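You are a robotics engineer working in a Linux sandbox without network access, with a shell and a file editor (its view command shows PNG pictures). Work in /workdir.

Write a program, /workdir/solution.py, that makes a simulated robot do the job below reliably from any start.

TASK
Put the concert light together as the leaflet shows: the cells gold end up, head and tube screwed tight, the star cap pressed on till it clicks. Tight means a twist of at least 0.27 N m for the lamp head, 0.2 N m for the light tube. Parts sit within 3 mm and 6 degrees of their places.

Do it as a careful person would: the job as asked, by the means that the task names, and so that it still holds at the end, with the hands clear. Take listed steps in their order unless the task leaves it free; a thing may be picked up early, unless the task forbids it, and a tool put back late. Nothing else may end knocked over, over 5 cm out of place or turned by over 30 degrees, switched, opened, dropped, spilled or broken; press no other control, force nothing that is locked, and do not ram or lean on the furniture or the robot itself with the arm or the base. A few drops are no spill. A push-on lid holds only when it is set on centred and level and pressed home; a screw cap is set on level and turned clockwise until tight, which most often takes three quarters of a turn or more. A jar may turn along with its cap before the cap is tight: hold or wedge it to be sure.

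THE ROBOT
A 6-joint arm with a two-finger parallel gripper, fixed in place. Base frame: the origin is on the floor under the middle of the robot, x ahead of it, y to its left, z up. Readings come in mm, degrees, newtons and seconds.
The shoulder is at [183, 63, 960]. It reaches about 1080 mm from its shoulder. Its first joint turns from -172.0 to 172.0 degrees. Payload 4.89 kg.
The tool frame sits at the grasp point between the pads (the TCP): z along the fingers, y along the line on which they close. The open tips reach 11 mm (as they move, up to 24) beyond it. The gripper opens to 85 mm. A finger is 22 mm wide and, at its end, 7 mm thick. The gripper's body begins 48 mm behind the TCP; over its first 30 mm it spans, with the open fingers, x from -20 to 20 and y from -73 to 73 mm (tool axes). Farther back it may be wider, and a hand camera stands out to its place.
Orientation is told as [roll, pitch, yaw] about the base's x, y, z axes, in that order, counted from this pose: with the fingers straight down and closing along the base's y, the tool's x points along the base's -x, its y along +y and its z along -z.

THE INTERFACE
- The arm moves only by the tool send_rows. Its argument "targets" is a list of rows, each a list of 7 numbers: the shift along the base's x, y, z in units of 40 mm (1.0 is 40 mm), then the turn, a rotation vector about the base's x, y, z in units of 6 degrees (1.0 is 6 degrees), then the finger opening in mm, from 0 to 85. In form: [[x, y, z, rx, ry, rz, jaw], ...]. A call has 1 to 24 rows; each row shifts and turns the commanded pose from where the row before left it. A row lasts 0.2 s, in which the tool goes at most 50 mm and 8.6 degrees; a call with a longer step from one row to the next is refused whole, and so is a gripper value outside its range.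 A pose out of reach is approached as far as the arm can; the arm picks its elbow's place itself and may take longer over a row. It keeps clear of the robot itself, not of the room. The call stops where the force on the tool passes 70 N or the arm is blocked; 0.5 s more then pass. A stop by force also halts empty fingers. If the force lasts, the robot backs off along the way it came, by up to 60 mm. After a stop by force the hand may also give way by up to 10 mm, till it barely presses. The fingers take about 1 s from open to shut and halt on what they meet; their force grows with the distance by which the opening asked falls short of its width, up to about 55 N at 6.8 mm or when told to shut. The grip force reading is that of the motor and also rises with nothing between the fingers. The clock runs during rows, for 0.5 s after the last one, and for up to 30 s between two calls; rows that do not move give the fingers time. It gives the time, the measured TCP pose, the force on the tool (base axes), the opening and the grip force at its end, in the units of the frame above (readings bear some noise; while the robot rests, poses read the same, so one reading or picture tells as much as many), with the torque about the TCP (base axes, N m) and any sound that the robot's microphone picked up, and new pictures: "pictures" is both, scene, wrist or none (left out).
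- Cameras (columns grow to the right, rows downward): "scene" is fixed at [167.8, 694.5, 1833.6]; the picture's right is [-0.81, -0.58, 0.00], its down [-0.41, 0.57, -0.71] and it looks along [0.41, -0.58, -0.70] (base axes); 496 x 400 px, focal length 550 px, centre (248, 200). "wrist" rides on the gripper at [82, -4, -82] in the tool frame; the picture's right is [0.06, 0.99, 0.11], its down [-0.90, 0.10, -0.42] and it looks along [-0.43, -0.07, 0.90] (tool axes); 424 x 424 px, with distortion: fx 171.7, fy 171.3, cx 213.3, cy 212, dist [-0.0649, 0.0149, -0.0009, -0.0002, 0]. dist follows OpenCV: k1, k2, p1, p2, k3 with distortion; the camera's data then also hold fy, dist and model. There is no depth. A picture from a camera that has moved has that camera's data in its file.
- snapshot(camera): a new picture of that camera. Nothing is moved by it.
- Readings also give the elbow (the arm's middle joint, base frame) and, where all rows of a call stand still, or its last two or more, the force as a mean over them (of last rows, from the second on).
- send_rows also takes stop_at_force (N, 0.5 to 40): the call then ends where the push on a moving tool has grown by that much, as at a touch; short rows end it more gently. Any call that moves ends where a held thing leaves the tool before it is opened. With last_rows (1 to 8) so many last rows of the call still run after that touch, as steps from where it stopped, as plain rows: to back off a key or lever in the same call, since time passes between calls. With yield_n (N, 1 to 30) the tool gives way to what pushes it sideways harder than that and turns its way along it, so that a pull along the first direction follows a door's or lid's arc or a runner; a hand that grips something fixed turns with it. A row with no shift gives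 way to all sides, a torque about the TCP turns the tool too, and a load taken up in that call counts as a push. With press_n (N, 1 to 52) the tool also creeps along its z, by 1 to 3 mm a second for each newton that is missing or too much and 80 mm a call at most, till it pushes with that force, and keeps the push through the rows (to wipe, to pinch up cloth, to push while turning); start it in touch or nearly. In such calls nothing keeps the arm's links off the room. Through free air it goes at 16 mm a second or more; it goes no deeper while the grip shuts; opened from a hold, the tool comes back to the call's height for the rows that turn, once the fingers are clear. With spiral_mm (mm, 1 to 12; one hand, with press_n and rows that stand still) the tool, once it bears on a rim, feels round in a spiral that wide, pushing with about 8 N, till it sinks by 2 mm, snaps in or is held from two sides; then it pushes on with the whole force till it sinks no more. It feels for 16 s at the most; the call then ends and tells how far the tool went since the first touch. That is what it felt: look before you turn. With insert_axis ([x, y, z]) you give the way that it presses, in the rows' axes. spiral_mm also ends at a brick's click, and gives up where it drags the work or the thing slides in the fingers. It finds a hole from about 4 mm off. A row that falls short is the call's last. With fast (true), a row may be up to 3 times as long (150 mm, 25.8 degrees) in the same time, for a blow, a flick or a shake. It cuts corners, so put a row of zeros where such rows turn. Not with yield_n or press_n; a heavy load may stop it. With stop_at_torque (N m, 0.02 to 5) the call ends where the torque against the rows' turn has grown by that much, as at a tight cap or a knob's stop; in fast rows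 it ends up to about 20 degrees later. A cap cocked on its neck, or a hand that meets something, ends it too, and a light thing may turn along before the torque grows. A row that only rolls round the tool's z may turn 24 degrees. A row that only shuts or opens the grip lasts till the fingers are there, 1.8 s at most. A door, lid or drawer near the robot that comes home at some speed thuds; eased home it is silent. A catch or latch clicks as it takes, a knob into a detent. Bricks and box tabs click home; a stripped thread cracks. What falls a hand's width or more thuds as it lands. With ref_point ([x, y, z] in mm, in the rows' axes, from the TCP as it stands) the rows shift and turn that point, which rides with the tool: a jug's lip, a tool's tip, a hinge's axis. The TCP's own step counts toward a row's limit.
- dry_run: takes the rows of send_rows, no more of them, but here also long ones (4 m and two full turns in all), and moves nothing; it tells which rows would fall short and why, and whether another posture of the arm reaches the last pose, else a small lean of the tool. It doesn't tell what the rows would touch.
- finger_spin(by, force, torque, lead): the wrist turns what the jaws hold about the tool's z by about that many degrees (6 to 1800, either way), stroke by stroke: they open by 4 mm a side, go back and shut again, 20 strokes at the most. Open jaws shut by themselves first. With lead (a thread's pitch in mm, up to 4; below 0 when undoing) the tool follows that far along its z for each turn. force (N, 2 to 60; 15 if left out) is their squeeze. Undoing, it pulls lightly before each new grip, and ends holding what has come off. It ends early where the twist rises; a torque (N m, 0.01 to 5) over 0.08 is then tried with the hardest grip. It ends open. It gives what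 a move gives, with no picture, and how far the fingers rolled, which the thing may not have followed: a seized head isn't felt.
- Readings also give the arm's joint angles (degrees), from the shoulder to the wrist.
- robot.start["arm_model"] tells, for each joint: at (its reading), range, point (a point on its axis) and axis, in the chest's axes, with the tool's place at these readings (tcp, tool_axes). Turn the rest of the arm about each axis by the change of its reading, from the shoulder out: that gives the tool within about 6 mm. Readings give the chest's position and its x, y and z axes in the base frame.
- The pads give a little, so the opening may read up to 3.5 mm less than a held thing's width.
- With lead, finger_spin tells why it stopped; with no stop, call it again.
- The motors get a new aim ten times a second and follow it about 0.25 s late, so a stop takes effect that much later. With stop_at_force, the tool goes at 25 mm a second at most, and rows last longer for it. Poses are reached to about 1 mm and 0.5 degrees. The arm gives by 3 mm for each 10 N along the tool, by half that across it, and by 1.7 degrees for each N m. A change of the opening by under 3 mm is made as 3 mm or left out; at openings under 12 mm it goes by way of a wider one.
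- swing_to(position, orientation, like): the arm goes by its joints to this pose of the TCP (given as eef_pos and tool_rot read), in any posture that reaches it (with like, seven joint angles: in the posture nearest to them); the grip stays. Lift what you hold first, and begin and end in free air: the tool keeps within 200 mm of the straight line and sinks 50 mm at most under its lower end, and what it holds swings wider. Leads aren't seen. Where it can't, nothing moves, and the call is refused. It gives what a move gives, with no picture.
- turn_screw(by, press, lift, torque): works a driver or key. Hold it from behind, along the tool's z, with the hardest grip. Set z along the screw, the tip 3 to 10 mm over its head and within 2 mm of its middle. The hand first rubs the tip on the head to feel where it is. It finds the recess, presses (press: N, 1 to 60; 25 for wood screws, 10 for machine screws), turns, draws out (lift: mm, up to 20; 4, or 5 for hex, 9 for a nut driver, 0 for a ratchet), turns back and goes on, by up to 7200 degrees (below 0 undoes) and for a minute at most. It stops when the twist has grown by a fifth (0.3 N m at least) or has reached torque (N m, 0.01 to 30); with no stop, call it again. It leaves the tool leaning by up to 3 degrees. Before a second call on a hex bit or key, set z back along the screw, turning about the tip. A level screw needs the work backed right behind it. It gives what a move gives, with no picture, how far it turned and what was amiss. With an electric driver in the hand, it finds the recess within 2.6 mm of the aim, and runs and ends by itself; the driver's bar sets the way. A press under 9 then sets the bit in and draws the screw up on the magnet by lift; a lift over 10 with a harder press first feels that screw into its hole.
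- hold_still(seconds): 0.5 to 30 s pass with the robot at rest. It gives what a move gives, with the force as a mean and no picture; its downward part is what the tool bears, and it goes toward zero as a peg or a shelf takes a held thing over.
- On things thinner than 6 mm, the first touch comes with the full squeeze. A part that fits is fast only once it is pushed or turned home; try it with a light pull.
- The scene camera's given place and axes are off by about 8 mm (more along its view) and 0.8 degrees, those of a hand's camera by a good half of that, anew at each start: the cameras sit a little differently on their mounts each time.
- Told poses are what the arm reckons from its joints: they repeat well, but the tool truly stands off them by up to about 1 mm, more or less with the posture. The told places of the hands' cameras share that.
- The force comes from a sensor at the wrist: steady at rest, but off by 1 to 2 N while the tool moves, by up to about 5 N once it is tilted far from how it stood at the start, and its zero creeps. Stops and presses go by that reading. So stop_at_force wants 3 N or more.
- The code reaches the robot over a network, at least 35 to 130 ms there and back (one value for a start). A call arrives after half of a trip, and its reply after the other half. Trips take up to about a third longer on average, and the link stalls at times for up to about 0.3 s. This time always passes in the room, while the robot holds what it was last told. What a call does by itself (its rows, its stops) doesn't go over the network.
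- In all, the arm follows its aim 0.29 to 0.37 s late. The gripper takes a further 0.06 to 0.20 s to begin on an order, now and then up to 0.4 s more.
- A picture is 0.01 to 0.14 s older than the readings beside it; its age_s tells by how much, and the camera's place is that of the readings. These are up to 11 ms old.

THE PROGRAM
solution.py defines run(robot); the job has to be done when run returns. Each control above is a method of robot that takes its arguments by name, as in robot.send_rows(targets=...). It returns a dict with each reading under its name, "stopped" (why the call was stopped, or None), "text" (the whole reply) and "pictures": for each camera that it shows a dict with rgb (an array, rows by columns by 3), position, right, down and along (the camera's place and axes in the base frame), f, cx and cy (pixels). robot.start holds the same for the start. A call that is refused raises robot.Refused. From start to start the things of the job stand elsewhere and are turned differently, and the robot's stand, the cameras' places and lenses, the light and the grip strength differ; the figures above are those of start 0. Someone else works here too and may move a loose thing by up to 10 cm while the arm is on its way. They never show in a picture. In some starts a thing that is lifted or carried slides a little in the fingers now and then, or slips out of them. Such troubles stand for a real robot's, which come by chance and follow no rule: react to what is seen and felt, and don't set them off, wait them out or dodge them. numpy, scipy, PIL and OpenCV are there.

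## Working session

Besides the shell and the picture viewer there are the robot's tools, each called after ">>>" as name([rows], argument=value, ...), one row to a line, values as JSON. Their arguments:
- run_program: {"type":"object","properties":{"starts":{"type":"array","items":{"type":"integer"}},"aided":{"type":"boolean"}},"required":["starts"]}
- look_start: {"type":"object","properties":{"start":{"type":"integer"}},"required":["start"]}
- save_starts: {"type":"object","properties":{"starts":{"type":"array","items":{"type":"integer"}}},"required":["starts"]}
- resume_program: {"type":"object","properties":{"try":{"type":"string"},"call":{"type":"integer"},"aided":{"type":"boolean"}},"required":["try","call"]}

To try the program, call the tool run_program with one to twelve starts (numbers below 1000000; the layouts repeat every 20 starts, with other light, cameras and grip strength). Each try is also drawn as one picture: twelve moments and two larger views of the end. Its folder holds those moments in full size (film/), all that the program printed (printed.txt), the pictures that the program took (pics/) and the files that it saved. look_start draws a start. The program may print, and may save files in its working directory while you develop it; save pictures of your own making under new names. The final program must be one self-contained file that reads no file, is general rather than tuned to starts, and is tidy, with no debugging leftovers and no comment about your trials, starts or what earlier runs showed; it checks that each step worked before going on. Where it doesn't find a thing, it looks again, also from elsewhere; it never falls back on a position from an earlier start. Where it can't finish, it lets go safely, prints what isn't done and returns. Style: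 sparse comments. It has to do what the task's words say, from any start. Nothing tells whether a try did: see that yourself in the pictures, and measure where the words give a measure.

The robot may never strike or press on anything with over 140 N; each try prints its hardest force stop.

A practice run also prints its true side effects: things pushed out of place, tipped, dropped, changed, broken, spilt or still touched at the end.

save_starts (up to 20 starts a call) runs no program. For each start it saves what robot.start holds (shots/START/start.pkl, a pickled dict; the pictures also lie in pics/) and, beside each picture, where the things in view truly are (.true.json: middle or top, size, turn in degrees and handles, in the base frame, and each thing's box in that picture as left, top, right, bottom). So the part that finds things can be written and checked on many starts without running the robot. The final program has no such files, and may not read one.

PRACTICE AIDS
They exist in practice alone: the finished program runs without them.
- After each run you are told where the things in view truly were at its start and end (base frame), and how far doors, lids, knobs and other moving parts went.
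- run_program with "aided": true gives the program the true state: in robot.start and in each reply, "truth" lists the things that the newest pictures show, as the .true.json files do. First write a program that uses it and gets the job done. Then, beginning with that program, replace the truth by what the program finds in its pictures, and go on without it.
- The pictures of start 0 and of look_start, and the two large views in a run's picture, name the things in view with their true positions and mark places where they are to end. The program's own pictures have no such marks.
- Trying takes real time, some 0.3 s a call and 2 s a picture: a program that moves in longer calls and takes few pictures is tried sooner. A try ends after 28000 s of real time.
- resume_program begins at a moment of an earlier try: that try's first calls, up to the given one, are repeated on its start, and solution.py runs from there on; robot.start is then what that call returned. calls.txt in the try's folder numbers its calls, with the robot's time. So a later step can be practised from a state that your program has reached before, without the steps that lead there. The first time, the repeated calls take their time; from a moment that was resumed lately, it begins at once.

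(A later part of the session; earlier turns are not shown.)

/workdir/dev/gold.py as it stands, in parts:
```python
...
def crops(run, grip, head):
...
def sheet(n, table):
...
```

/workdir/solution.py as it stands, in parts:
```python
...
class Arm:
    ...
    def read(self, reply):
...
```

>>> run_program(starts=[400,401,402,403,404,405,406,407,408,409,410,411])

```text
start 400: the program ran to its end; ended at 1013 s after 650 calls; force stops 0; side effects: none; picture: runs/115_start400/film.png
truly, at the start (base frame, mm): slim cell middle [778.0, 282.0, 763.0], turned 41.0 degrees; slim cell middle [772.0, 243.0, 763.0], turned 15.0 degrees; slim cell middle [766.0, 203.0, 763.0], turned 86.0 degrees; glitter rod middle [760.0, 161.0, 788.0], turned -38.0 degrees; lamp head middle [698.0, -162.0, 758.0], turned -120.0 degrees; light tube middle [848.0, -53.0, 753.0], turned 163.0 degrees; star cap middle [976.0, -250.0, 745.0], turned 147.0 degrees
truly, at the end (base frame, mm): glitter rod middle [707.0, -39.0, 900.0], turned 48.0 degrees; lamp head middle [707.0, -39.0, 841.0], turned -131.0 degrees; light tube middle [707.0, -39.0, 907.0], turned -24.0 degrees; star cap middle [707.0, -39.0, 965.0], turned 125.0 degrees; light grip middle [707.0, -39.0, 786.0], turned 119.0 degrees; leaflet middle [1013.0, 34.0, 862.0], turned -77.0 degrees; cell holder middle [769.0, 223.0, 747.0], turned -99.0 degrees
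The head is tight at 0.59 N m.
The tube is tight at 0.46 N m.
The concert light is put together.

start 401: the program ran to its end; ended at 1151 s after 715 calls; force stops 0; side effects: none; picture: runs/115_start401/film.png
truly, at the start (base frame, mm): slim cell middle [597.0, -21.0, 763.0], turned -106.0 degrees; slim cell middle [587.0, -59.0, 763.0], turned 20.0 degrees; slim cell middle [577.0, -98.0, 763.0], turned -147.0 degrees; glitter rod middle [566.0, -138.0, 788.0], turned 76.0 degrees; lamp head middle [624.0, -408.0, 759.0], turned 118.0 degrees; light tube middle [524.0, -487.0, 753.0], turned 123.0 degrees; star cap middle [397.0, -414.0, 746.0], turned -70.0 degrees; light grip middle [540.0, -240.0, 786.0], turned -99.0 degrees; cell holder middle [582.0, -79.0, 748.0], turned -105.0 degrees
truly, at the end (base frame, mm): glitter rod middle [540.0, -240.0, 899.0], turned 120.0 degrees; lamp head middle [540.0, -240.0, 840.0], turned -163.0 degrees; light tube middle [540.0, -240.0, 906.0], turned 158.0 degrees; star cap middle [540.0, -240.0, 963.0], turned -46.0 degrees; light grip middle [540.0, -240.0, 786.0], turned -40.0 degrees; cell holder middle [582.0, -79.0, 748.0], turned -105.0 degrees; leaflet middle [819.0, -303.0, 861.0], turned -94.0 degrees
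The head is tight at 0.51 N m.
The tube is tight at 0.43 N m.
The concert light is put together.

start 402: the program ran to its end; ended at 1160 s after 724 calls; force stops 0; side effects: none; picture: runs/115_start402/film.png
truly, at the start (base frame, mm): slim cell middle [579.0, 42.0, 762.0], turned 1.0 degrees; slim cell middle [578.0, 3.0, 762.0], turned 156.0 degrees; slim cell middle [577.0, -35.0, 762.0], turned 39.0 degrees; glitter rod middle [577.0, -75.0, 786.0], turned -129.0 degrees; lamp head middle [649.0, -525.0, 758.0], turned -30.0 degrees; light tube middle [495.0, -355.0, 752.0], turned -91.0 degrees; star cap middle [350.0, -586.0, 745.0], turned 5.0 degrees; cell holder middle [578.0, -16.0, 747.0], turned -91.0 degrees; leaflet middle [772.0, -205.0, 863.0], turned -97.0 degrees; light grip middle [559.0, -268.0, 784.0], turned -96.0 degrees
truly, at the end (base frame, mm): glitter rod middle [559.0, -268.0, 893.0], turned -9.0 degrees; lamp head middle [559.0, -268.0, 836.0], turned -41.0 degrees; light tube middle [559.0, -268.0, 900.0], turned 97.0 degrees; star cap middle [559.0, -268.0, 954.0], turned 39.0 degrees; light grip middle [559.0, -268.0, 784.0], turned 151.0 degrees; leaflet middle [772.0, -205.0, 863.0], turned -97.0 degrees; cell holder middle [578.0, -16.0, 747.0], turned -91.0 degrees
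Setback: the arm was stopped on its way (stopped in row 7: the held thing left the tool; the commanded pose is now the measured one).
The head is tight at 0.61 N m.
The tube is tight at 0.43 N m.
The concert light is put together.

start 403: the program ran to its end; ended at 1039 s after 642 calls; force stops 0; side effects: none; picture: runs/115_start403/film.png
truly, at the start (base frame, mm): slim cell middle [753.0, -74.0, 759.0], turned -80.0 degrees; slim cell middle [733.0, -112.0, 759.0], turned -154.0 degrees; slim cell middle [713.0, -150.0, 759.0], turned -42.0 degrees; glitter rod middle [692.0, -190.0, 786.0], turned 101.0 degrees; lamp head middle [626.0, -430.0, 755.0], turned 163.0 degrees; light tube middle [781.0, -363.0, 749.0], turned 81.0 degrees; star cap middle [602.0, -538.0, 741.0], turned -85.0 degrees
truly, at the end (base frame, mm): glitter rod middle [660.0, -290.0, 907.0], turned -158.0 degrees; lamp head middle [660.0, -291.0, 843.0], turned -179.0 degrees; light tube middle [660.0, -291.0, 914.0], turned -41.0 degrees; star cap middle [660.0, -291.0, 976.0], turned -67.0 degrees; light grip middle [660.0, -291.0, 784.0], turned 114.0 degrees; cell holder middle [723.0, -131.0, 743.0], turned -118.0 degrees; leaflet middle [977.0, -380.0, 860.0], turned -95.0 degrees
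The head is tight at 0.56 N m.
The tube is tight at 0.50 N m.
The concert light is put together.

start 404: the program ran to its end; ended at 940 s after 580 calls; force stops 0; side effects: none; picture: runs/115_start404/film.png
truly, at the start (base frame, mm): slim cell middle [601.0, 157.0, 768.0], turned -63.0 degrees; slim cell middle [592.0, 116.0, 768.0], turned 158.0 degrees; slim cell middle [584.0, 76.0, 768.0], turned -148.0 degrees; glitter rod middle [575.0, 33.0, 794.0], turned -150.0 degrees; lamp head middle [499.0, -201.0, 764.0], turned -130.0 degrees; light tube middle [372.0, -464.0, 758.0], turned 155.0 degrees; star cap middle [420.0, -197.0, 750.0], turned -168.0 degrees; cell holder middle [588.0, 96.0, 752.0], turned -102.0 degrees; light grip middle [578.0, -162.0, 791.0], turned -100.0 degrees
truly, at the end (base frame, mm): glitter rod middle [578.0, -163.0, 910.0], turned 41.0 degrees; lamp head middle [578.0, -163.0, 848.0], turned -40.0 degrees; light tube middle [578.0, -163.0, 917.0], turned -87.0 degrees; star cap middle [578.0, -163.0, 976.0], turned -152.0 degrees; light grip middle [578.0, -163.0, 791.0], turned 7.0 degrees; leaflet middle [887.0, -157.0, 879.0], turned -109.0 degrees; cell holder middle [588.0, 96.0, 752.0], turned -102.0 degrees
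The head is tight at 0.64 N m.
The tube is tight at 0.49 N m.
The concert light is put together.

start 405: the program ran to its end; ended at 1026 s after 637 calls; force stops 0; side effects: none; picture: runs/115_start405/film.png
truly, at the start (base frame, mm): slim cell middle [592.0, 61.0, 761.0], turned 116.0 degrees; slim cell middle [611.0, 25.0, 761.0], turned -117.0 degrees; slim cell middle [630.0, -11.0, 761.0], turned -1.0 degrees; glitter rod middle [651.0, -49.0, 787.0], turned 10.0 degrees; lamp head middle [842.0, -44.0, 757.0], turned 9.0 degrees; light tube middle [695.0, -272.0, 751.0], turned 116.0 degrees; star cap middle [878.0, -305.0, 744.0], turned 40.0 degrees
truly, at the end (base frame, mm): glitter rod middle [732.0, -137.0, 900.0], turned -132.0 degrees; lamp head middle [733.0, -137.0, 840.0], turned 51.0 degrees; light tube middle [733.0, -137.0, 907.0], turned -150.0 degrees; star cap middle [733.0, -137.0, 966.0], turned 46.0 degrees; light grip middle [733.0, -137.0, 784.0], turned 92.0 degrees; cell holder middle [621.0, 7.0, 746.0], turned -62.0 degrees; leaflet middle [1054.0, -70.0, 857.0], turned -83.0 degrees
The head is tight at 0.60 N m.
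The tube is tight at 0.47 N m.
The concert light is put together.

start 406: the program ran to its end; ended at 1076 s after 667 calls; force stops 0; side effects: none; picture: runs/115_start406/film.png
truly, at the start (base frame, mm): slim cell middle [566.0, -13.0, 761.0], turned -122.0 degrees; slim cell middle [544.0, -45.0, 761.0], turned 80.0 degrees; slim cell middle [523.0, -78.0, 761.0], turned 67.0 degrees; glitter rod middle [500.0, -113.0, 786.0], turned 98.0 degrees; lamp head middle [820.0, -413.0, 757.0], turned 82.0 degrees; light tube middle [583.0, -546.0, 752.0], turned -43.0 degrees; star cap middle [526.0, -254.0, 744.0], turned -48.0 degrees; cell holder middle [533.0, -62.0, 746.0], turned -124.0 degrees; light grip middle [632.0, -192.0, 784.0], turned -93.0 degrees
truly, at the end (base frame, mm): glitter rod middle [632.0, -193.0, 896.0], turned 55.0 degrees; lamp head middle [632.0, -193.0, 838.0], turned 158.0 degrees; light tube middle [632.0, -193.0, 903.0], turned -158.0 degrees; star cap middle [632.0, -193.0, 959.0], turned -38.0 degrees; light grip middle [632.0, -193.0, 784.0], turned 177.0 degrees; cell holder middle [533.0, -62.0, 746.0], turned -124.0 degrees; leaflet middle [937.0, -129.0, 858.0], turned -107.0 degrees
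The head is tight at 0.60 N m.
The tube is tight at 0.48 N m.
Setback: the cap has moved.
The concert light is put together.

start 407: the program ran to its end; ended at 1005 s after 598 calls; force stops 0; side effects: none; picture: runs/115_start407/film.png
truly, at the start (base frame, mm): slim cell middle [384.0, -135.0, 772.0], turned -57.0 degrees; slim cell middle [386.0, -175.0, 772.0], turned -143.0 degrees; slim cell middle [388.0, -214.0, 772.0], turned -84.0 degrees; glitter rod middle [390.0, -256.0, 797.0], turned 81.0 degrees; lamp head middle [409.0, -594.0, 768.0], turned 16.0 degrees; light tube middle [539.0, -328.0, 763.0], turned 179.0 degrees; star cap middle [288.0, -584.0, 755.0], turned -83.0 degrees
truly, at the end (base frame, mm): glitter rod middle [450.0, -352.0, 908.0], turned -137.0 degrees; lamp head middle [450.0, -352.0, 849.0], turned 25.0 degrees; light tube middle [450.0, -352.0, 914.0], turned -137.0 degrees; star cap middle [450.0, -352.0, 971.0], turned -59.0 degrees; light grip middle [450.0, -352.0, 795.0], turned -156.0 degrees; leaflet middle [670.0, -450.0, 888.0], turned -105.0 degrees; cell holder middle [387.0, -195.0, 757.0], turned -87.0 degrees
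The head is tight at 0.63 N m.
The tube is tight at 0.54 N m.
The concert light is put together.

start 408: the program ran to its end; ended at 1382 s after 897 calls; force stops 0; side effects: none; picture: runs/115_start408/film.png
truly, at the start (base frame, mm): slim cell middle [515.0, 37.0, 765.0], turned -77.0 degrees; slim cell middle [546.0, 12.0, 765.0], turned 159.0 degrees; slim cell middle [576.0, -13.0, 765.0], turned -50.0 degrees; glitter rod middle [608.0, -39.0, 790.0], turned -71.0 degrees; lamp head middle [720.0, -170.0, 761.0], turned -162.0 degrees; light tube middle [690.0, -388.0, 755.0], turned -82.0 degrees; star cap middle [521.0, -202.0, 748.0], turned -28.0 degrees; cell holder middle [561.0, -1.0, 750.0], turned -39.0 degrees; light grip middle [614.0, -212.0, 788.0], turned -86.0 degrees
truly, at the end (base frame, mm): glitter rod middle [614.0, -211.0, 900.0], turned -125.0 degrees; lamp head middle [614.0, -212.0, 842.0], turned -139.0 degrees; light tube middle [614.0, -212.0, 907.0], turned 168.0 degrees; star cap middle [614.0, -211.0, 963.0], turned -23.0 degrees; light grip middle [614.0, -212.0, 788.0], turned -175.0 degrees; leaflet middle [911.0, -146.0, 865.0], turned -105.0 degrees; cell holder middle [561.0, -1.0, 750.0], turned -39.0 degrees
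Setback: the arm was stopped on its way (stopped in row 10: the held thing left the tool; the commanded pose is now the measured one).
The head is tight at 0.50 N m.
The tube is tight at 0.43 N m.
The concert light is put together.

start 409: the program ran to its end; ended at 1118 s after 718 calls; force stops 0; side effects: none; picture: runs/115_start409/film.png
truly, at the start (base frame, mm): slim cell middle [523.0, 275.0, 763.0], turned -119.0 degrees; slim cell middle [530.0, 237.0, 763.0], turned 85.0 degrees; slim cell middle [538.0, 199.0, 763.0], turned -157.0 degrees; glitter rod middle [546.0, 159.0, 787.0], turned -107.0 degrees; lamp head middle [590.0, -209.0, 759.0], turned 108.0 degrees; light tube middle [540.0, -100.0, 754.0], turned 180.0 degrees; star cap middle [666.0, -322.0, 746.0], turned 165.0 degrees; light grip middle [618.0, -15.0, 785.0], turned -86.0 degrees
truly, at the end (base frame, mm): glitter rod middle [618.0, -15.0, 896.0], turned 95.0 degrees; lamp head middle [618.0, -15.0, 838.0], turned -104.0 degrees; light tube middle [618.0, -15.0, 902.0], turned 144.0 degrees; star cap middle [618.0, -15.0, 957.0], turned -171.0 degrees; light grip middle [618.0, -15.0, 785.0], turned 78.0 degrees; leaflet middle [767.0, 140.0, 870.0], turned -85.0 degrees; cell holder middle [534.0, 218.0, 748.0], turned -79.0 degrees
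Setback: the arm was stopped on its way (stopped in row 10: the held thing left the tool; the commanded pose is now the measured one).
Setback: the arm was stopped on its way (stopped in row 3: the held thing left the tool; the commanded pose is now the measured one).
The head is tight at 0.69 N m.
The tube is tight at 0.48 N m.
The concert light is put together.

start 410: the program ran to its end; ended at 935 s after 605 calls; force stops 0; side effects: none; picture: runs/115_start410/film.png
truly, at the start (base frame, mm): slim cell middle [431.0, 162.0, 763.0], turned -169.0 degrees; slim cell middle [421.0, 125.0, 763.0], turned 164.0 degrees; slim cell middle [411.0, 89.0, 763.0], turned 150.0 degrees; glitter rod middle [401.0, 51.0, 787.0], turned 142.0 degrees; lamp head middle [532.0, 46.0, 759.0], turned -101.0 degrees; light tube middle [523.0, -292.0, 753.0], turned -180.0 degrees; star cap middle [443.0, -101.0, 746.0], turned 43.0 degrees
truly, at the end (base frame, mm): glitter rod middle [548.0, -57.0, 892.0], turned 78.0 degrees; lamp head middle [549.0, -57.0, 836.0], turned -51.0 degrees; light tube middle [549.0, -57.0, 898.0], turned -82.0 degrees; star cap middle [549.0, -57.0, 952.0], turned 56.0 degrees; light grip middle [549.0, -57.0, 784.0], turned 94.0 degrees; leaflet middle [725.0, 3.0, 879.0], turned -93.0 degrees; cell holder middle [416.0, 107.0, 748.0], turned -105.0 degrees
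The head is tight at 0.64 N m.
The tube is tight at 0.43 N m.
The concert light is put together.

start 411: the program ran to its end; ended at 1029 s after 657 calls; force stops 0; side effects: none; picture: runs/115_start411/film.png
truly, at the start (base frame, mm): slim cell middle [708.0, 113.0, 764.0], turned -34.0 degrees; slim cell middle [708.0, 74.0, 764.0], turned 96.0 degrees; slim cell middle [708.0, 35.0, 764.0], turned 117.0 degrees; glitter rod middle [708.0, -5.0, 788.0], turned 77.0 degrees; lamp head middle [615.0, -473.0, 760.0], turned 58.0 degrees; light tube middle [600.0, -257.0, 754.0], turned -161.0 degrees; star cap middle [796.0, -149.0, 747.0], turned -152.0 degrees
truly, at the end (base frame, mm): glitter rod middle [693.0, -124.0, 896.0], turned 25.0 degrees; lamp head middle [693.0, -124.0, 839.0], turned -121.0 degrees; light tube middle [693.0, -124.0, 903.0], turned -54.0 degrees; star cap middle [693.0, -124.0, 958.0], turned -153.0 degrees; light grip middle [693.0, -124.0, 786.0], turned 162.0 degrees; leaflet middle [949.0, -49.0, 865.0], turned -88.0 degrees; cell holder middle [708.0, 55.0, 749.0], turned -90.0 degrees
The head is tight at 0.57 N m.
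The tube is tight at 0.45 N m.
The concert light is put together.
```

```bash
cd /workdir && cp solution.py final_115.py && cat dev/gold.py && OMP_NUM_THREADS=1 python - <<'E'
exec(open('dev/gold.py').read())
sheet('115', {400:(707,-39,786,841),401:(540,-240,786,840),402:(559,-268,784,836),403:(660,-291,784,843),404:(578,-163,791,848),405:(733,-137,784,840),406:(632,-193,784,838),407:(450,-352,795,849),408:(614,-212,788,842),409:(618,-15,785,838),410:(549,-57,784,836),411:(693,-124,786,839)})
E
```

```text
import sys, json, glob, numpy as np, cv2
def crops(run, grip, head):
    s = (head - grip[2]) / 55
    top = np.array([grip[0], grip[1], grip[2] + 45 * s])
    out = []
    for f in sorted(glob.glob(f'{run}/pics/*_wrist.json')):
        d = json.load(open(f))
        R = np.array([d['right'], d['down'], d['along']]); v = R @ (top - d['position'])
        if v[2] < 50 or np.linalg.norm(v) > 260 or np.hypot(*v[:2]) / v[2] > 0.6: continue
        u = np.array([d['cx'], d['cy']]) + d['f'] * v[:2] / v[2]
        im = cv2.imread(f.replace('.json', '.png')); r = int(d['f'] * 24 / v[2])
        c = cv2.resize(cv2.getRectSubPix(im, (2 * r, 2 * r), tuple(map(float, u))), (200, 200), interpolation=cv2.INTER_CUBIC)
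        m = c[50:150, 50:150].astype(float) + 3
        gold = ((m[..., 2] / m[..., 0] > 1.9) & (m[..., 1] / m[..., 0] > 1.5) & (m[..., 2] > 50)).mean()
        out.append((gold, f, c))
    return out
def sheet(n, table):
    tiles = []
    for k, (x, y, z, h) in table.items():
        g, f, c = max(crops(f'runs/{n}_start{k}', (x, y, z), h), key=lambda o: o[0])
        cv2.putText(c, f"{k} #{f.split('/')[-1][:3]}", (3, 15), 0, 0.5, (255, 255, 255), 1)
        tiles.append(c)
    while len(tiles) % 6: tiles.append(tiles[0] * 0)
    cv2.imwrite('pics/m1.png', np.vstack([np.hstack(tiles[i:i + 6]) for i in range(0, len(tiles), 6)]))
```

View /workdir/pics/m1.png

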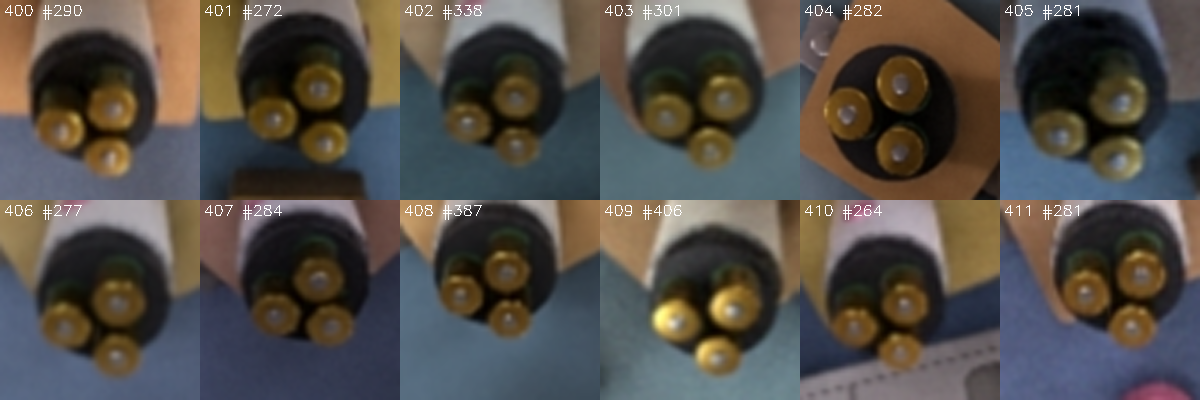

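>>> run_program(starts=[412,413,414,415,416,417,418,419,420,421,422,423])

```text
start 412: the program ran to its end; ended at 1020 s after 643 calls; force stops 0; side effects: none; picture: runs/116_start412/film.png
truly, at the start (base frame, mm): slim cell middle [456.0, -14.0, 773.0], turned 72.0 degrees; slim cell middle [460.0, -54.0, 773.0], turned 126.0 degrees; slim cell middle [464.0, -93.0, 773.0], turned 56.0 degrees; glitter rod middle [469.0, -135.0, 798.0], turned -21.0 degrees; lamp head middle [561.0, -347.0, 769.0], turned -147.0 degrees; light tube middle [604.0, -430.0, 763.0], turned -157.0 degrees; star cap middle [488.0, -516.0, 756.0], turned 3.0 degrees; light grip middle [591.0, -209.0, 796.0], turned -90.0 degrees; cell holder middle [462.0, -74.0, 758.0], turned -84.0 degrees
truly, at the end (base frame, mm): glitter rod middle [591.0, -209.0, 910.0], turned -38.0 degrees; lamp head middle [591.0, -209.0, 851.0], turned 171.0 degrees; light tube middle [591.0, -209.0, 917.0], turned 4.0 degrees; star cap middle [591.0, -209.0, 974.0], turned 30.0 degrees; light grip middle [591.0, -209.0, 796.0], turned -122.0 degrees; leaflet middle [757.0, -179.0, 871.0], turned -89.0 degrees; cell holder middle [462.0, -74.0, 758.0], turned -84.0 degrees
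The head is tight at 0.57 N m.
The tube is tight at 0.47 N m.
The concert light is put together.

start 413: the program ran to its end; ended at 1170 s after 723 calls; force stops 0; side effects: none; picture: runs/116_start413/film.png
truly, at the start (base frame, mm): slim cell middle [511.0, 142.0, 774.0], turned 126.0 degrees; slim cell middle [519.0, 105.0, 774.0], turned 94.0 degrees; slim cell middle [528.0, 69.0, 774.0], turned 14.0 degrees; glitter rod middle [537.0, 31.0, 797.0], turned 8.0 degrees; lamp head middle [526.0, -163.0, 770.0], turned -89.0 degrees; light tube middle [608.0, -281.0, 764.0], turned -111.0 degrees; star cap middle [646.0, -410.0, 757.0], turned 145.0 degrees; light grip middle [603.0, -121.0, 795.0], turned -88.0 degrees
truly, at the end (base frame, mm): glitter rod middle [603.0, -121.0, 901.0], turned 77.0 degrees; lamp head middle [603.0, -121.0, 846.0], turned 6.0 degrees; light tube middle [603.0, -121.0, 908.0], turned -110.0 degrees; star cap middle [603.0, -121.0, 961.0], turned 164.0 degrees; light grip middle [603.0, -121.0, 795.0], turned -68.0 degrees; leaflet middle [792.0, 48.0, 892.0], turned -87.0 degrees; cell holder middle [524.0, 87.0, 759.0], turned -77.0 degrees
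Setback: the tube could not be lifted (stopped in row 5: the held thing left the tool; the commanded pose is now the measured one).
The head is tight at 0.43 N m.
The tube is tight at 0.42 N m.
The concert light is put together.

start 414: the program ran to its end; ended at 1111 s after 703 calls; force stops 0; side effects: none; picture: runs/116_start414/film.png
truly, at the start (base frame, mm): slim cell middle [594.0, 123.0, 763.0], turned -158.0 degrees; slim cell middle [584.0, 84.0, 763.0], turned 25.0 degrees; slim cell middle [575.0, 44.0, 763.0], turned -166.0 degrees; glitter rod middle [565.0, 3.0, 789.0], turned -123.0 degrees; lamp head middle [634.0, -183.0, 759.0], turned -23.0 degrees; light tube middle [527.0, -177.0, 753.0], turned -66.0 degrees; star cap middle [674.0, -302.0, 746.0], turned -13.0 degrees; light grip middle [630.0, -48.0, 787.0], turned -87.0 degrees; cell holder middle [580.0, 64.0, 748.0], turned -103.0 degrees; leaflet middle [788.0, 77.0, 869.0], turned -84.0 degrees
truly, at the end (base frame, mm): glitter rod middle [631.0, -48.0, 903.0], turned -176.0 degrees; lamp head middle [631.0, -48.0, 842.0], turned -66.0 degrees; light tube middle [631.0, -48.0, 909.0], turned -177.0 degrees; star cap middle [631.0, -48.0, 967.0], turned 7.0 degrees; light grip middle [631.0, -48.0, 787.0], turned 58.0 degrees; leaflet middle [788.0, 77.0, 869.0], turned -84.0 degrees; cell holder middle [580.0, 64.0, 748.0], turned -103.0 degrees
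The head is tight at 0.51 N m.
Setback: the arm was stopped on its way (stopped in row 9: the held thing left the tool; the commanded pose is now the measured one).
The tube is tight at 0.54 N m.
The concert light is put together.

start 415: the program ran to its end; ended at 1233 s after 786 calls; force stops 0; side effects: none; picture: runs/116_start415/film.png
truly, at the start (base frame, mm): slim cell middle [572.0, -1.0, 765.0], turned -176.0 degrees; slim cell middle [589.0, -36.0, 765.0], turned -24.0 degrees; slim cell middle [606.0, -70.0, 765.0], turned 67.0 degrees; glitter rod middle [624.0, -107.0, 789.0], turned 31.0 degrees; lamp head middle [359.0, -657.0, 761.0], turned -42.0 degrees; light tube middle [514.0, -447.0, 756.0], turned 1.0 degrees; star cap middle [410.0, -546.0, 748.0], turned 175.0 degrees; cell holder middle [598.0, -53.0, 750.0], turned -64.0 degrees; light grip middle [517.0, -309.0, 787.0], turned -99.0 degrees; leaflet middle [815.0, -315.0, 883.0], turned -112.0 degrees
truly, at the end (base frame, mm): glitter rod middle [518.0, -309.0, 897.0], turned -90.0 degrees; lamp head middle [517.0, -309.0, 840.0], turned -83.0 degrees; light tube middle [517.0, -309.0, 904.0], turned -153.0 degrees; star cap middle [517.0, -309.0, 959.0], turned -164.0 degrees; light grip middle [517.0, -309.0, 787.0], turned -26.0 degrees; leaflet middle [815.0, -315.0, 883.0], turned -112.0 degrees; cell holder middle [598.0, -53.0, 750.0], turned -64.0 degrees
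Setback: the head has moved.
The head is tight at 0.48 N m.
The tube is tight at 0.54 N m.
The concert light is put together.

start 416: the program ran to its end; ended at 1060 s after 645 calls; force stops 0; side effects: none; picture: runs/116_start416/film.png
truly, at the start (base frame, mm): slim cell middle [631.0, 252.0, 759.0], turned 67.0 degrees; slim cell middle [654.0, 218.0, 759.0], turned 6.0 degrees; slim cell middle [677.0, 184.0, 759.0], turned -120.0 degrees; glitter rod middle [702.0, 148.0, 785.0], turned -172.0 degrees; lamp head middle [546.0, -105.0, 755.0], turned -75.0 degrees; light tube middle [670.0, -327.0, 749.0], turned 160.0 degrees; star cap middle [659.0, -168.0, 741.0], turned 37.0 degrees
truly, at the end (base frame, mm): glitter rod middle [669.0, -47.0, 901.0], turned 134.0 degrees; lamp head middle [669.0, -47.0, 839.0], turned -177.0 degrees; light tube middle [669.0, -47.0, 908.0], turned 26.0 degrees; star cap middle [669.0, -47.0, 967.0], turned 48.0 degrees; light grip middle [669.0, -47.0, 783.0], turned -177.0 degrees; leaflet middle [904.0, -67.0, 864.0], turned -95.0 degrees; cell holder middle [666.0, 201.0, 743.0], turned -56.0 degrees
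The head is tight at 0.57 N m.
The tube is tight at 0.57 N m.
The concert light is put together.

start 417: the program ran to its end; ended at 885 s after 572 calls; force stops 0; side effects: none; picture: runs/116_start417/film.png
truly, at the start (base frame, mm): slim cell middle [533.0, 240.0, 774.0], turned -49.0 degrees; slim cell middle [529.0, 199.0, 774.0], turned -3.0 degrees; slim cell middle [524.0, 158.0, 774.0], turned -45.0 degrees; glitter rod middle [519.0, 115.0, 800.0], turned 95.0 degrees; lamp head middle [766.0, 42.0, 770.0], turned 162.0 degrees; light tube middle [587.0, -165.0, 764.0], turned 63.0 degrees; star cap middle [809.0, -178.0, 756.0], turned 78.0 degrees; light grip middle [664.0, 11.0, 797.0], turned -80.0 degrees; cell holder middle [526.0, 179.0, 758.0], turned -96.0 degrees
truly, at the end (base frame, mm): glitter rod middle [664.0, 12.0, 915.0], turned -151.0 degrees; lamp head middle [664.0, 11.0, 854.0], turned 108.0 degrees; light tube middle [664.0, 11.0, 922.0], turned -87.0 degrees; star cap middle [664.0, 11.0, 981.0], turned 74.0 degrees; light grip middle [664.0, 11.0, 797.0], turned 151.0 degrees; leaflet middle [924.0, 81.0, 879.0], turned -88.0 degrees; cell holder middle [526.0, 179.0, 758.0], turned -96.0 degrees
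The head is tight at 0.57 N m.
The tube is tight at 0.45 N m.
The concert light is put together.

start 418: the program ran to its end; ended at 1058 s after 675 calls; force stops 0; side effects: none; picture: runs/116_start418/film.png
truly, at the start (base frame, mm): slim cell middle [534.0, 70.0, 759.0], turned -125.0 degrees; slim cell middle [551.0, 32.0, 759.0], turned -21.0 degrees; slim cell middle [568.0, -5.0, 759.0], turned -24.0 degrees; glitter rod middle [586.0, -45.0, 785.0], turned -175.0 degrees; lamp head middle [713.0, -74.0, 754.0], turned 75.0 degrees; light tube middle [526.0, -266.0, 749.0], turned 5.0 degrees; star cap middle [721.0, -298.0, 741.0], turned 96.0 degrees; light grip middle [655.0, -194.0, 782.0], turned -86.0 degrees
truly, at the end (base frame, mm): glitter rod middle [655.0, -194.0, 900.0], turned -61.0 degrees; lamp head middle [655.0, -194.0, 839.0], turned 158.0 degrees; light tube middle [655.0, -194.0, 907.0], turned -46.0 degrees; star cap middle [655.0, -194.0, 966.0], turned 41.0 degrees; light grip middle [655.0, -194.0, 782.0], turned -134.0 degrees; leaflet middle [962.0, -152.0, 873.0], turned -90.0 degrees; cell holder middle [560.0, 13.0, 743.0], turned -65.0 degrees
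The head is tight at 0.56 N m.
The tube is tight at 0.46 N m.
The concert light is put together.

start 419: the program ran to its end; ended at 1043 s after 627 calls; force stops 0; side effects: none; picture: runs/116_start419/film.png
truly, at the start (base frame, mm): slim cell middle [539.0, 61.0, 774.0], turned -44.0 degrees; slim cell middle [540.0, 23.0, 774.0], turned -106.0 degrees; slim cell middle [541.0, -16.0, 774.0], turned 79.0 degrees; glitter rod middle [541.0, -57.0, 799.0], turned 57.0 degrees; lamp head middle [654.0, -301.0, 770.0], turned 172.0 degrees; light tube middle [699.0, -185.0, 765.0], turned -7.0 degrees; star cap middle [496.0, -335.0, 758.0], turned 37.0 degrees; light grip middle [620.0, -174.0, 796.0], turned -92.0 degrees
truly, at the end (base frame, mm): glitter rod middle [620.0, -174.0, 908.0], turned 153.0 degrees; lamp head middle [620.0, -174.0, 850.0], turned 47.0 degrees; light tube middle [620.0, -174.0, 914.0], turned -77.0 degrees; star cap middle [620.0, -174.0, 970.0], turned 58.0 degrees; light grip middle [620.0, -174.0, 796.0], turned 73.0 degrees; cell holder middle [540.0, 3.0, 760.0], turned -89.0 degrees; leaflet middle [888.0, -30.0, 886.0], turned -105.0 degrees
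The head is tight at 0.61 N m.
The tube is tight at 0.43 N m.
The concert light is put together.

start 420: the program ran to its end; ended at 1379 s after 857 calls; force stops 0; side effects: none; picture: runs/116_start420/film.png
truly, at the start (base frame, mm): slim cell middle [778.0, 282.0, 763.0], turned 41.0 degrees; slim cell middle [772.0, 243.0, 763.0], turned 15.0 degrees; slim cell middle [766.0, 203.0, 763.0], turned 86.0 degrees; glitter rod middle [760.0, 161.0, 788.0], turned -38.0 degrees; lamp head middle [698.0, -162.0, 758.0], turned -120.0 degrees; light tube middle [848.0, -53.0, 753.0], turned 163.0 degrees; star cap middle [976.0, -250.0, 745.0], turned 147.0 degrees
truly, at the end (base frame, mm): glitter rod middle [707.0, -39.0, 900.0], turned 44.0 degrees; lamp head middle [707.0, -39.0, 841.0], turned 73.0 degrees; light tube middle [707.0, -39.0, 907.0], turned -34.0 degrees; star cap middle [707.0, -39.0, 965.0], turned 138.0 degrees; light grip middle [707.0, -39.0, 786.0], turned 14.0 degrees; leaflet middle [1013.0, 34.0, 862.0], turned -77.0 degrees; cell holder middle [769.0, 223.0, 747.0], turned -99.0 degrees
Setback: the arm was stopped on its way (stopped in row 9: the held thing left the tool; the commanded pose is now the measured one).
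The head is tight at 0.54 N m.
The tube is tight at 0.42 N m.
Setback: the arm was stopped on its way (stopped in row 8: the held thing left the tool; the commanded pose is now the measured one).
The concert light is put together.

start 421: the program ran to its end; ended at 1080 s after 681 calls; force stops 0; side effects: none; picture: runs/116_start421/film.png
truly, at the start (base frame, mm): slim cell middle [597.0, -21.0, 763.0], turned -106.0 degrees; slim cell middle [587.0, -59.0, 763.0], turned 20.0 degrees; slim cell middle [577.0, -98.0, 763.0], turned -147.0 degrees; glitter rod middle [566.0, -138.0, 788.0], turned 76.0 degrees; lamp head middle [624.0, -408.0, 759.0], turned 118.0 degrees; light tube middle [524.0, -487.0, 753.0], turned 123.0 degrees; star cap middle [397.0, -414.0, 746.0], turned -70.0 degrees; light grip middle [540.0, -240.0, 786.0], turned -99.0 degrees; leaflet middle [819.0, -303.0, 861.0], turned -94.0 degrees; cell holder middle [582.0, -79.0, 748.0], turned -105.0 degrees
truly, at the end (base frame, mm): glitter rod middle [540.0, -240.0, 899.0], turned -150.0 degrees; lamp head middle [540.0, -240.0, 840.0], turned -58.0 degrees; light tube middle [540.0, -240.0, 906.0], turned -111.0 degrees; star cap middle [540.0, -240.0, 963.0], turned -46.0 degrees; light grip middle [540.0, -240.0, 786.0], turned 65.0 degrees; cell holder middle [582.0, -79.0, 748.0], turned -105.0 degrees; leaflet middle [819.0, -303.0, 861.0], turned -94.0 degrees
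The head is tight at 0.59 N m.
The tube is tight at 0.46 N m.
The concert light is put together.

start 422: the program ran to its end; ended at 1015 s after 598 calls; force stops 0; side effects: none; picture: runs/116_start422/film.png
truly, at the start (base frame, mm): slim cell middle [579.0, 42.0, 762.0], turned 1.0 degrees; slim cell middle [578.0, 4.0, 762.0], turned 156.0 degrees; slim cell middle [577.0, -35.0, 762.0], turned 39.0 degrees; glitter rod middle [577.0, -75.0, 786.0], turned -129.0 degrees; lamp head middle [649.0, -525.0, 758.0], turned -30.0 degrees; light tube middle [495.0, -355.0, 752.0], turned -91.0 degrees; star cap middle [350.0, -586.0, 745.0], turned 6.0 degrees; light grip middle [559.0, -268.0, 784.0], turned -96.0 degrees; leaflet middle [772.0, -204.0, 863.0], turned -97.0 degrees
truly, at the end (base frame, mm): glitter rod middle [560.0, -268.0, 893.0], turned -6.0 degrees; lamp head middle [559.0, -268.0, 836.0], turned 18.0 degrees; light tube middle [559.0, -268.0, 900.0], turned -43.0 degrees; star cap middle [559.0, -268.0, 954.0], turned 39.0 degrees; light grip middle [559.0, -268.0, 784.0], turned -168.0 degrees; leaflet middle [772.0, -204.0, 863.0], turned -97.0 degrees; cell holder middle [578.0, -15.0, 747.0], turned -91.0 degrees
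The head is tight at 0.62 N m.
The tube is tight at 0.49 N m.
The concert light is put together.

start 423: the program ran to its end; ended at 1264 s after 819 calls; force stops 0; side effects: none; picture: runs/116_start423/film.png
truly, at the start (base frame, mm): slim cell middle [753.0, -74.0, 759.0], turned -80.0 degrees; slim cell middle [733.0, -112.0, 759.0], turned -154.0 degrees; slim cell middle [713.0, -150.0, 759.0], turned -42.0 degrees; glitter rod middle [692.0, -190.0, 786.0], turned 101.0 degrees; lamp head middle [626.0, -430.0, 755.0], turned 163.0 degrees; light tube middle [781.0, -363.0, 749.0], turned 81.0 degrees; star cap middle [602.0, -538.0, 741.0], turned -85.0 degrees; light grip middle [660.0, -290.0, 784.0], turned -111.0 degrees
truly, at the end (base frame, mm): glitter rod middle [661.0, -290.0, 907.0], turned 92.0 degrees; lamp head middle [661.0, -290.0, 843.0], turned -107.0 degrees; light tube middle [661.0, -290.0, 914.0], turned -151.0 degrees; star cap middle [661.0, -290.0, 976.0], turned -67.0 degrees; light grip middle [661.0, -290.0, 784.0], turned -152.0 degrees; cell holder middle [723.0, -131.0, 743.0], turned -118.0 degrees; leaflet middle [977.0, -380.0, 860.0], turned -95.0 degrees
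The head is tight at 0.53 N m.
The tube is tight at 0.45 N m.
The concert light is put together.
```

```bash
cd /workdir && OMP_NUM_THREADS=1 python - <<'E'
exec(open('dev/gold.py').read())
sheet('116', {412:(591,-209,796,851),413:(603,-121,795,846),414:(631,-48,787,842),415:(517,-309,787,840),416:(669,-47,783,839),417:(664,11,797,854),418:(655,-194,782,839),419:(620,-174,796,850),420:(707,-39,786,841),421:(540,-240,786,840),422:(559,-268,784,836),423:(661,-290,784,843)})
E
cmp solution.py final_115.py && echo same; grep -n "#" solution.py | head -30; grep -n -i "click" solution.py; grep -n "^import\|^from" solution.py; for d in runs/11[56]_start*; do echo -n "$d $(grep -ci click $d/calls.txt) "; done; echo; tail -3 runs/116_start420/calls.txt | cut -c1-250
```

```text
same
273:# At scale 1, from the foot up: where each section ends, its radius and its colour.
280:# The holes in a part's top: how many, how far off its axis, and their radius.
408:# Edges of a wide open finger, its link and the palm, in tool axes.
413:# Middle and spread of each colour, as logarithms: red to blue, green to both, brightness to that of the table.
485:        # Seen through the standing tube, the table is only a little redder than round about.
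589:# At scale 1: how high a part stands in its holder, and how deep.
591:# At scale 1: the height and the top of the grip's block.
897:# At scale 1: how far above a part's foot the fingertips go, when it stands and when it lies.
899:# What a part goes onto, and at scale 1 how deep: when it is let go, and in the end.
902:# The twist to be felt, in N m: at least, with a margin for the sensor's noise, and if the grip holds still for it.
74:        self.clicked = False
80:        self.clicked |= any("snap" in line or "click" in line for line in heard)
1248:            if not self.arm.clicked:
1249:                raise Setback("the cap did not click")
1279:            self.arm.clicked = False
5:from copy import copy
6:from dataclasses import dataclass, replace
7:from functools import cached_property
8:from itertools import product
10:import cv2
11:import numpy as np
12:from numpy.linalg import norm
13:from scipy import ndimage
14:from scipy.spatial import cKDTree
15:from scipy.spatial.transform import Rotation
runs/115_start400 0 runs/115_start401 0 runs/115_start402 0 runs/115_start403 0 runs/115_start404 0 runs/115_start405 0 runs/115_start406 0 runs/115_start407 0 runs/115_start408 0 runs/115_start409 0 runs/115_start410 0 runs/115_start411 0 runs/116_start412 0 runs/116_start413 0 runs/116_start414 0 runs/116_start415 0 runs/116_start416 0 runs/116_start417 0 runs/116_start418 0 runs/116_start419 0 runs/116_start420 0 runs/116_start421 0 runs/116_start422 0 runs/116_start423 0 
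855 1376.8 s send_rows
856 1376.9 s snapshot
857 1379.1 s send_rows
```

View /workdir/pics/m1.png

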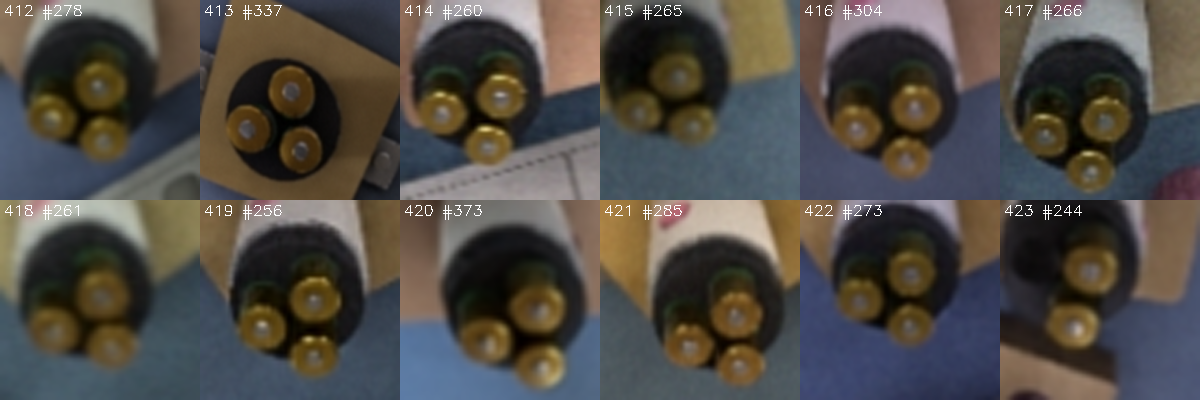

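View /workdir/runs/116_start420/film.png

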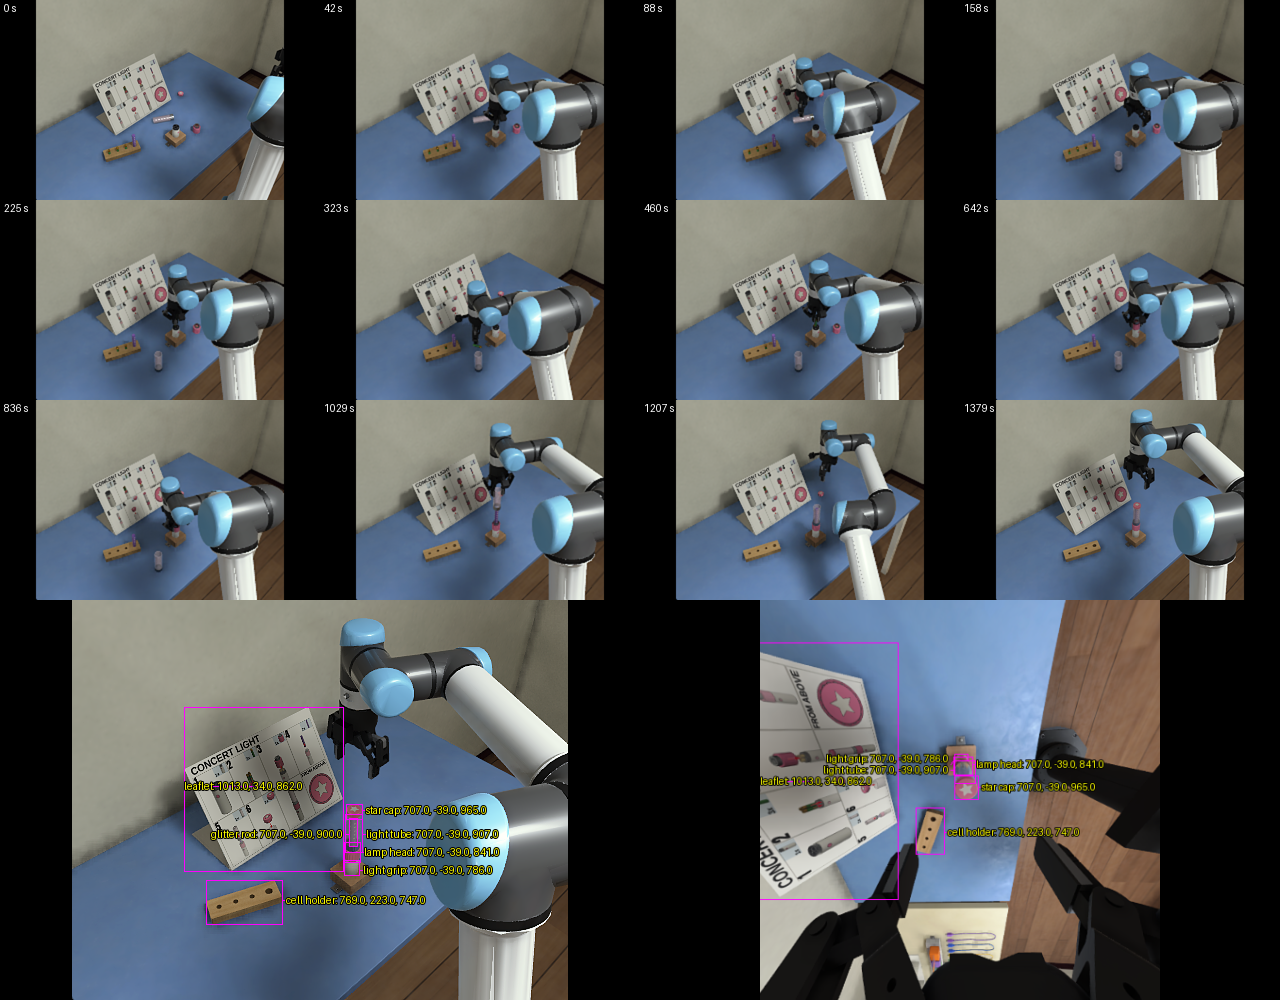

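```bash
cd /workdir && OMP_NUM_THREADS=1 python - <<'E'
exec(open('dev/gold.py').read())
cs=[(g,f,c) for g,f,c in crops('runs/116_start423',(661,-290,784),843) if int(f.split('/')[-1][:3])>=244][:24]
tiles=[]
for g,f,c in cs:
    cv2.putText(c,f.split('/')[-1][:3],(3,15),0,0.5,(255,255,255),1); tiles.append(c)
while len(tiles)%6: tiles.append(tiles[0]*0)
cv2.imwrite('pics/m2.png',np.vstack([np.hstack(tiles[i:i+6]) for i in range(0,len(tiles),6)]))
E
sed -n 1236,1315p solution.py
```

```text
    def place(self, name):
        part, mouth = self.seated(name)
        self.hand.insert(mouth, SEATS[part.kind][1] * part.scale)
        self.hand.release(6 if part.kind == "cell" else 16)
        self.sight.tower.append(name)
        self.room.parts[name] = part

    def fasten(self, part):
        if part.kind in TWISTS:
            Thread(self.arm, self.room, part).screw()
        elif part.kind == "cap":
            self.push(part.top, 52, 6)
            if not self.arm.clicked:
                raise Setback("the cap did not click")
        elif abs(self.push(part.top, 12, 22 if part.kind == "cell" else 6)) > 3:
            raise Setback(f"the {part.kind} is not down in its seat")

    def confirm(self, name):
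        """Looks whether a part is on the tower, and tells whether it is down in its place."""
        base, parts, tower = SEATS[name.split()[0]][0], self.room.parts, self.sight.tower
        part = self.seated(name)[0]
        seen = self.sight.inspect({name: part} | ({base: parts[base]} if part.kind == "cell" else {}))
        parts.update({key: now for key, now in seen.items() if now})
        if name in tower and not seen[name]:
            tower.remove(name)
            del parts[name]
        elif name not in tower and seen[name]:
            tower.append(name)
        return bool(seen[name]) and abs(seen[name].top[2] - part.top[2]) < 3

    def prepare(self, name, again):
        if again or not self.sight.tower:
            self.sight.survey()
        self.hand.ready(name)
        grip = self.sight.inspect({"grip": self.room.parts["grip"]})["grip"]
        if not grip:
            raise Setback("the grip was not seen from close by")
        self.room.parts["grip"] = grip

    def mount(self, name, again):
        if again:
            self.confirm(name)
        else:
            self.arm.clicked = False
        if name not in self.sight.tower:
            self.hand.pick(name, *self.hand.ready(name))
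            self.place(name)
        self.fasten(self.seated(name)[0])
        if not self.confirm(name):
            raise Setback(f"the {name} does not sit in its place")

    def succeeds(self, step, *args):
        try:
            step(*args)
        except (Setback, self.arm.robot.Refused) as trouble:
            print(f"Setback: {trouble}.")
            return False
        return True

    def attempt(self, step, name):
        """Tries a step several times, and gets clear after each setback."""
        for k in range(8):
            if self.succeeds(step, name, k > 0):
                return True
            if not any(self.succeeds(self.hand.withdraw, name) for _ in range(4)):
                break
        return False


def run(robot):
    job = Job(robot)
    left = list(ORDER)
    if job.attempt(job.prepare, "tube"):
        while left and job.attempt(job.mount, left[0]):
            left.pop(0)
    if left:
        print("Not done:", ", ".join(left))
    else:
        job.arm.lift(80)
        print("The concert light is put together.")
```

View /workdir/pics/m2.png

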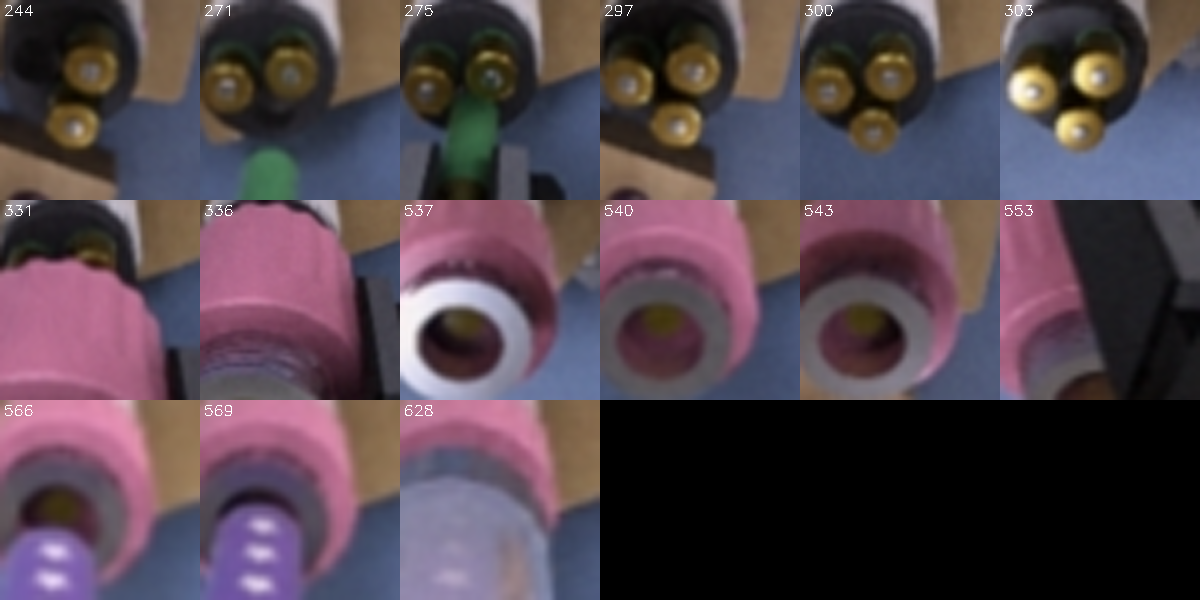

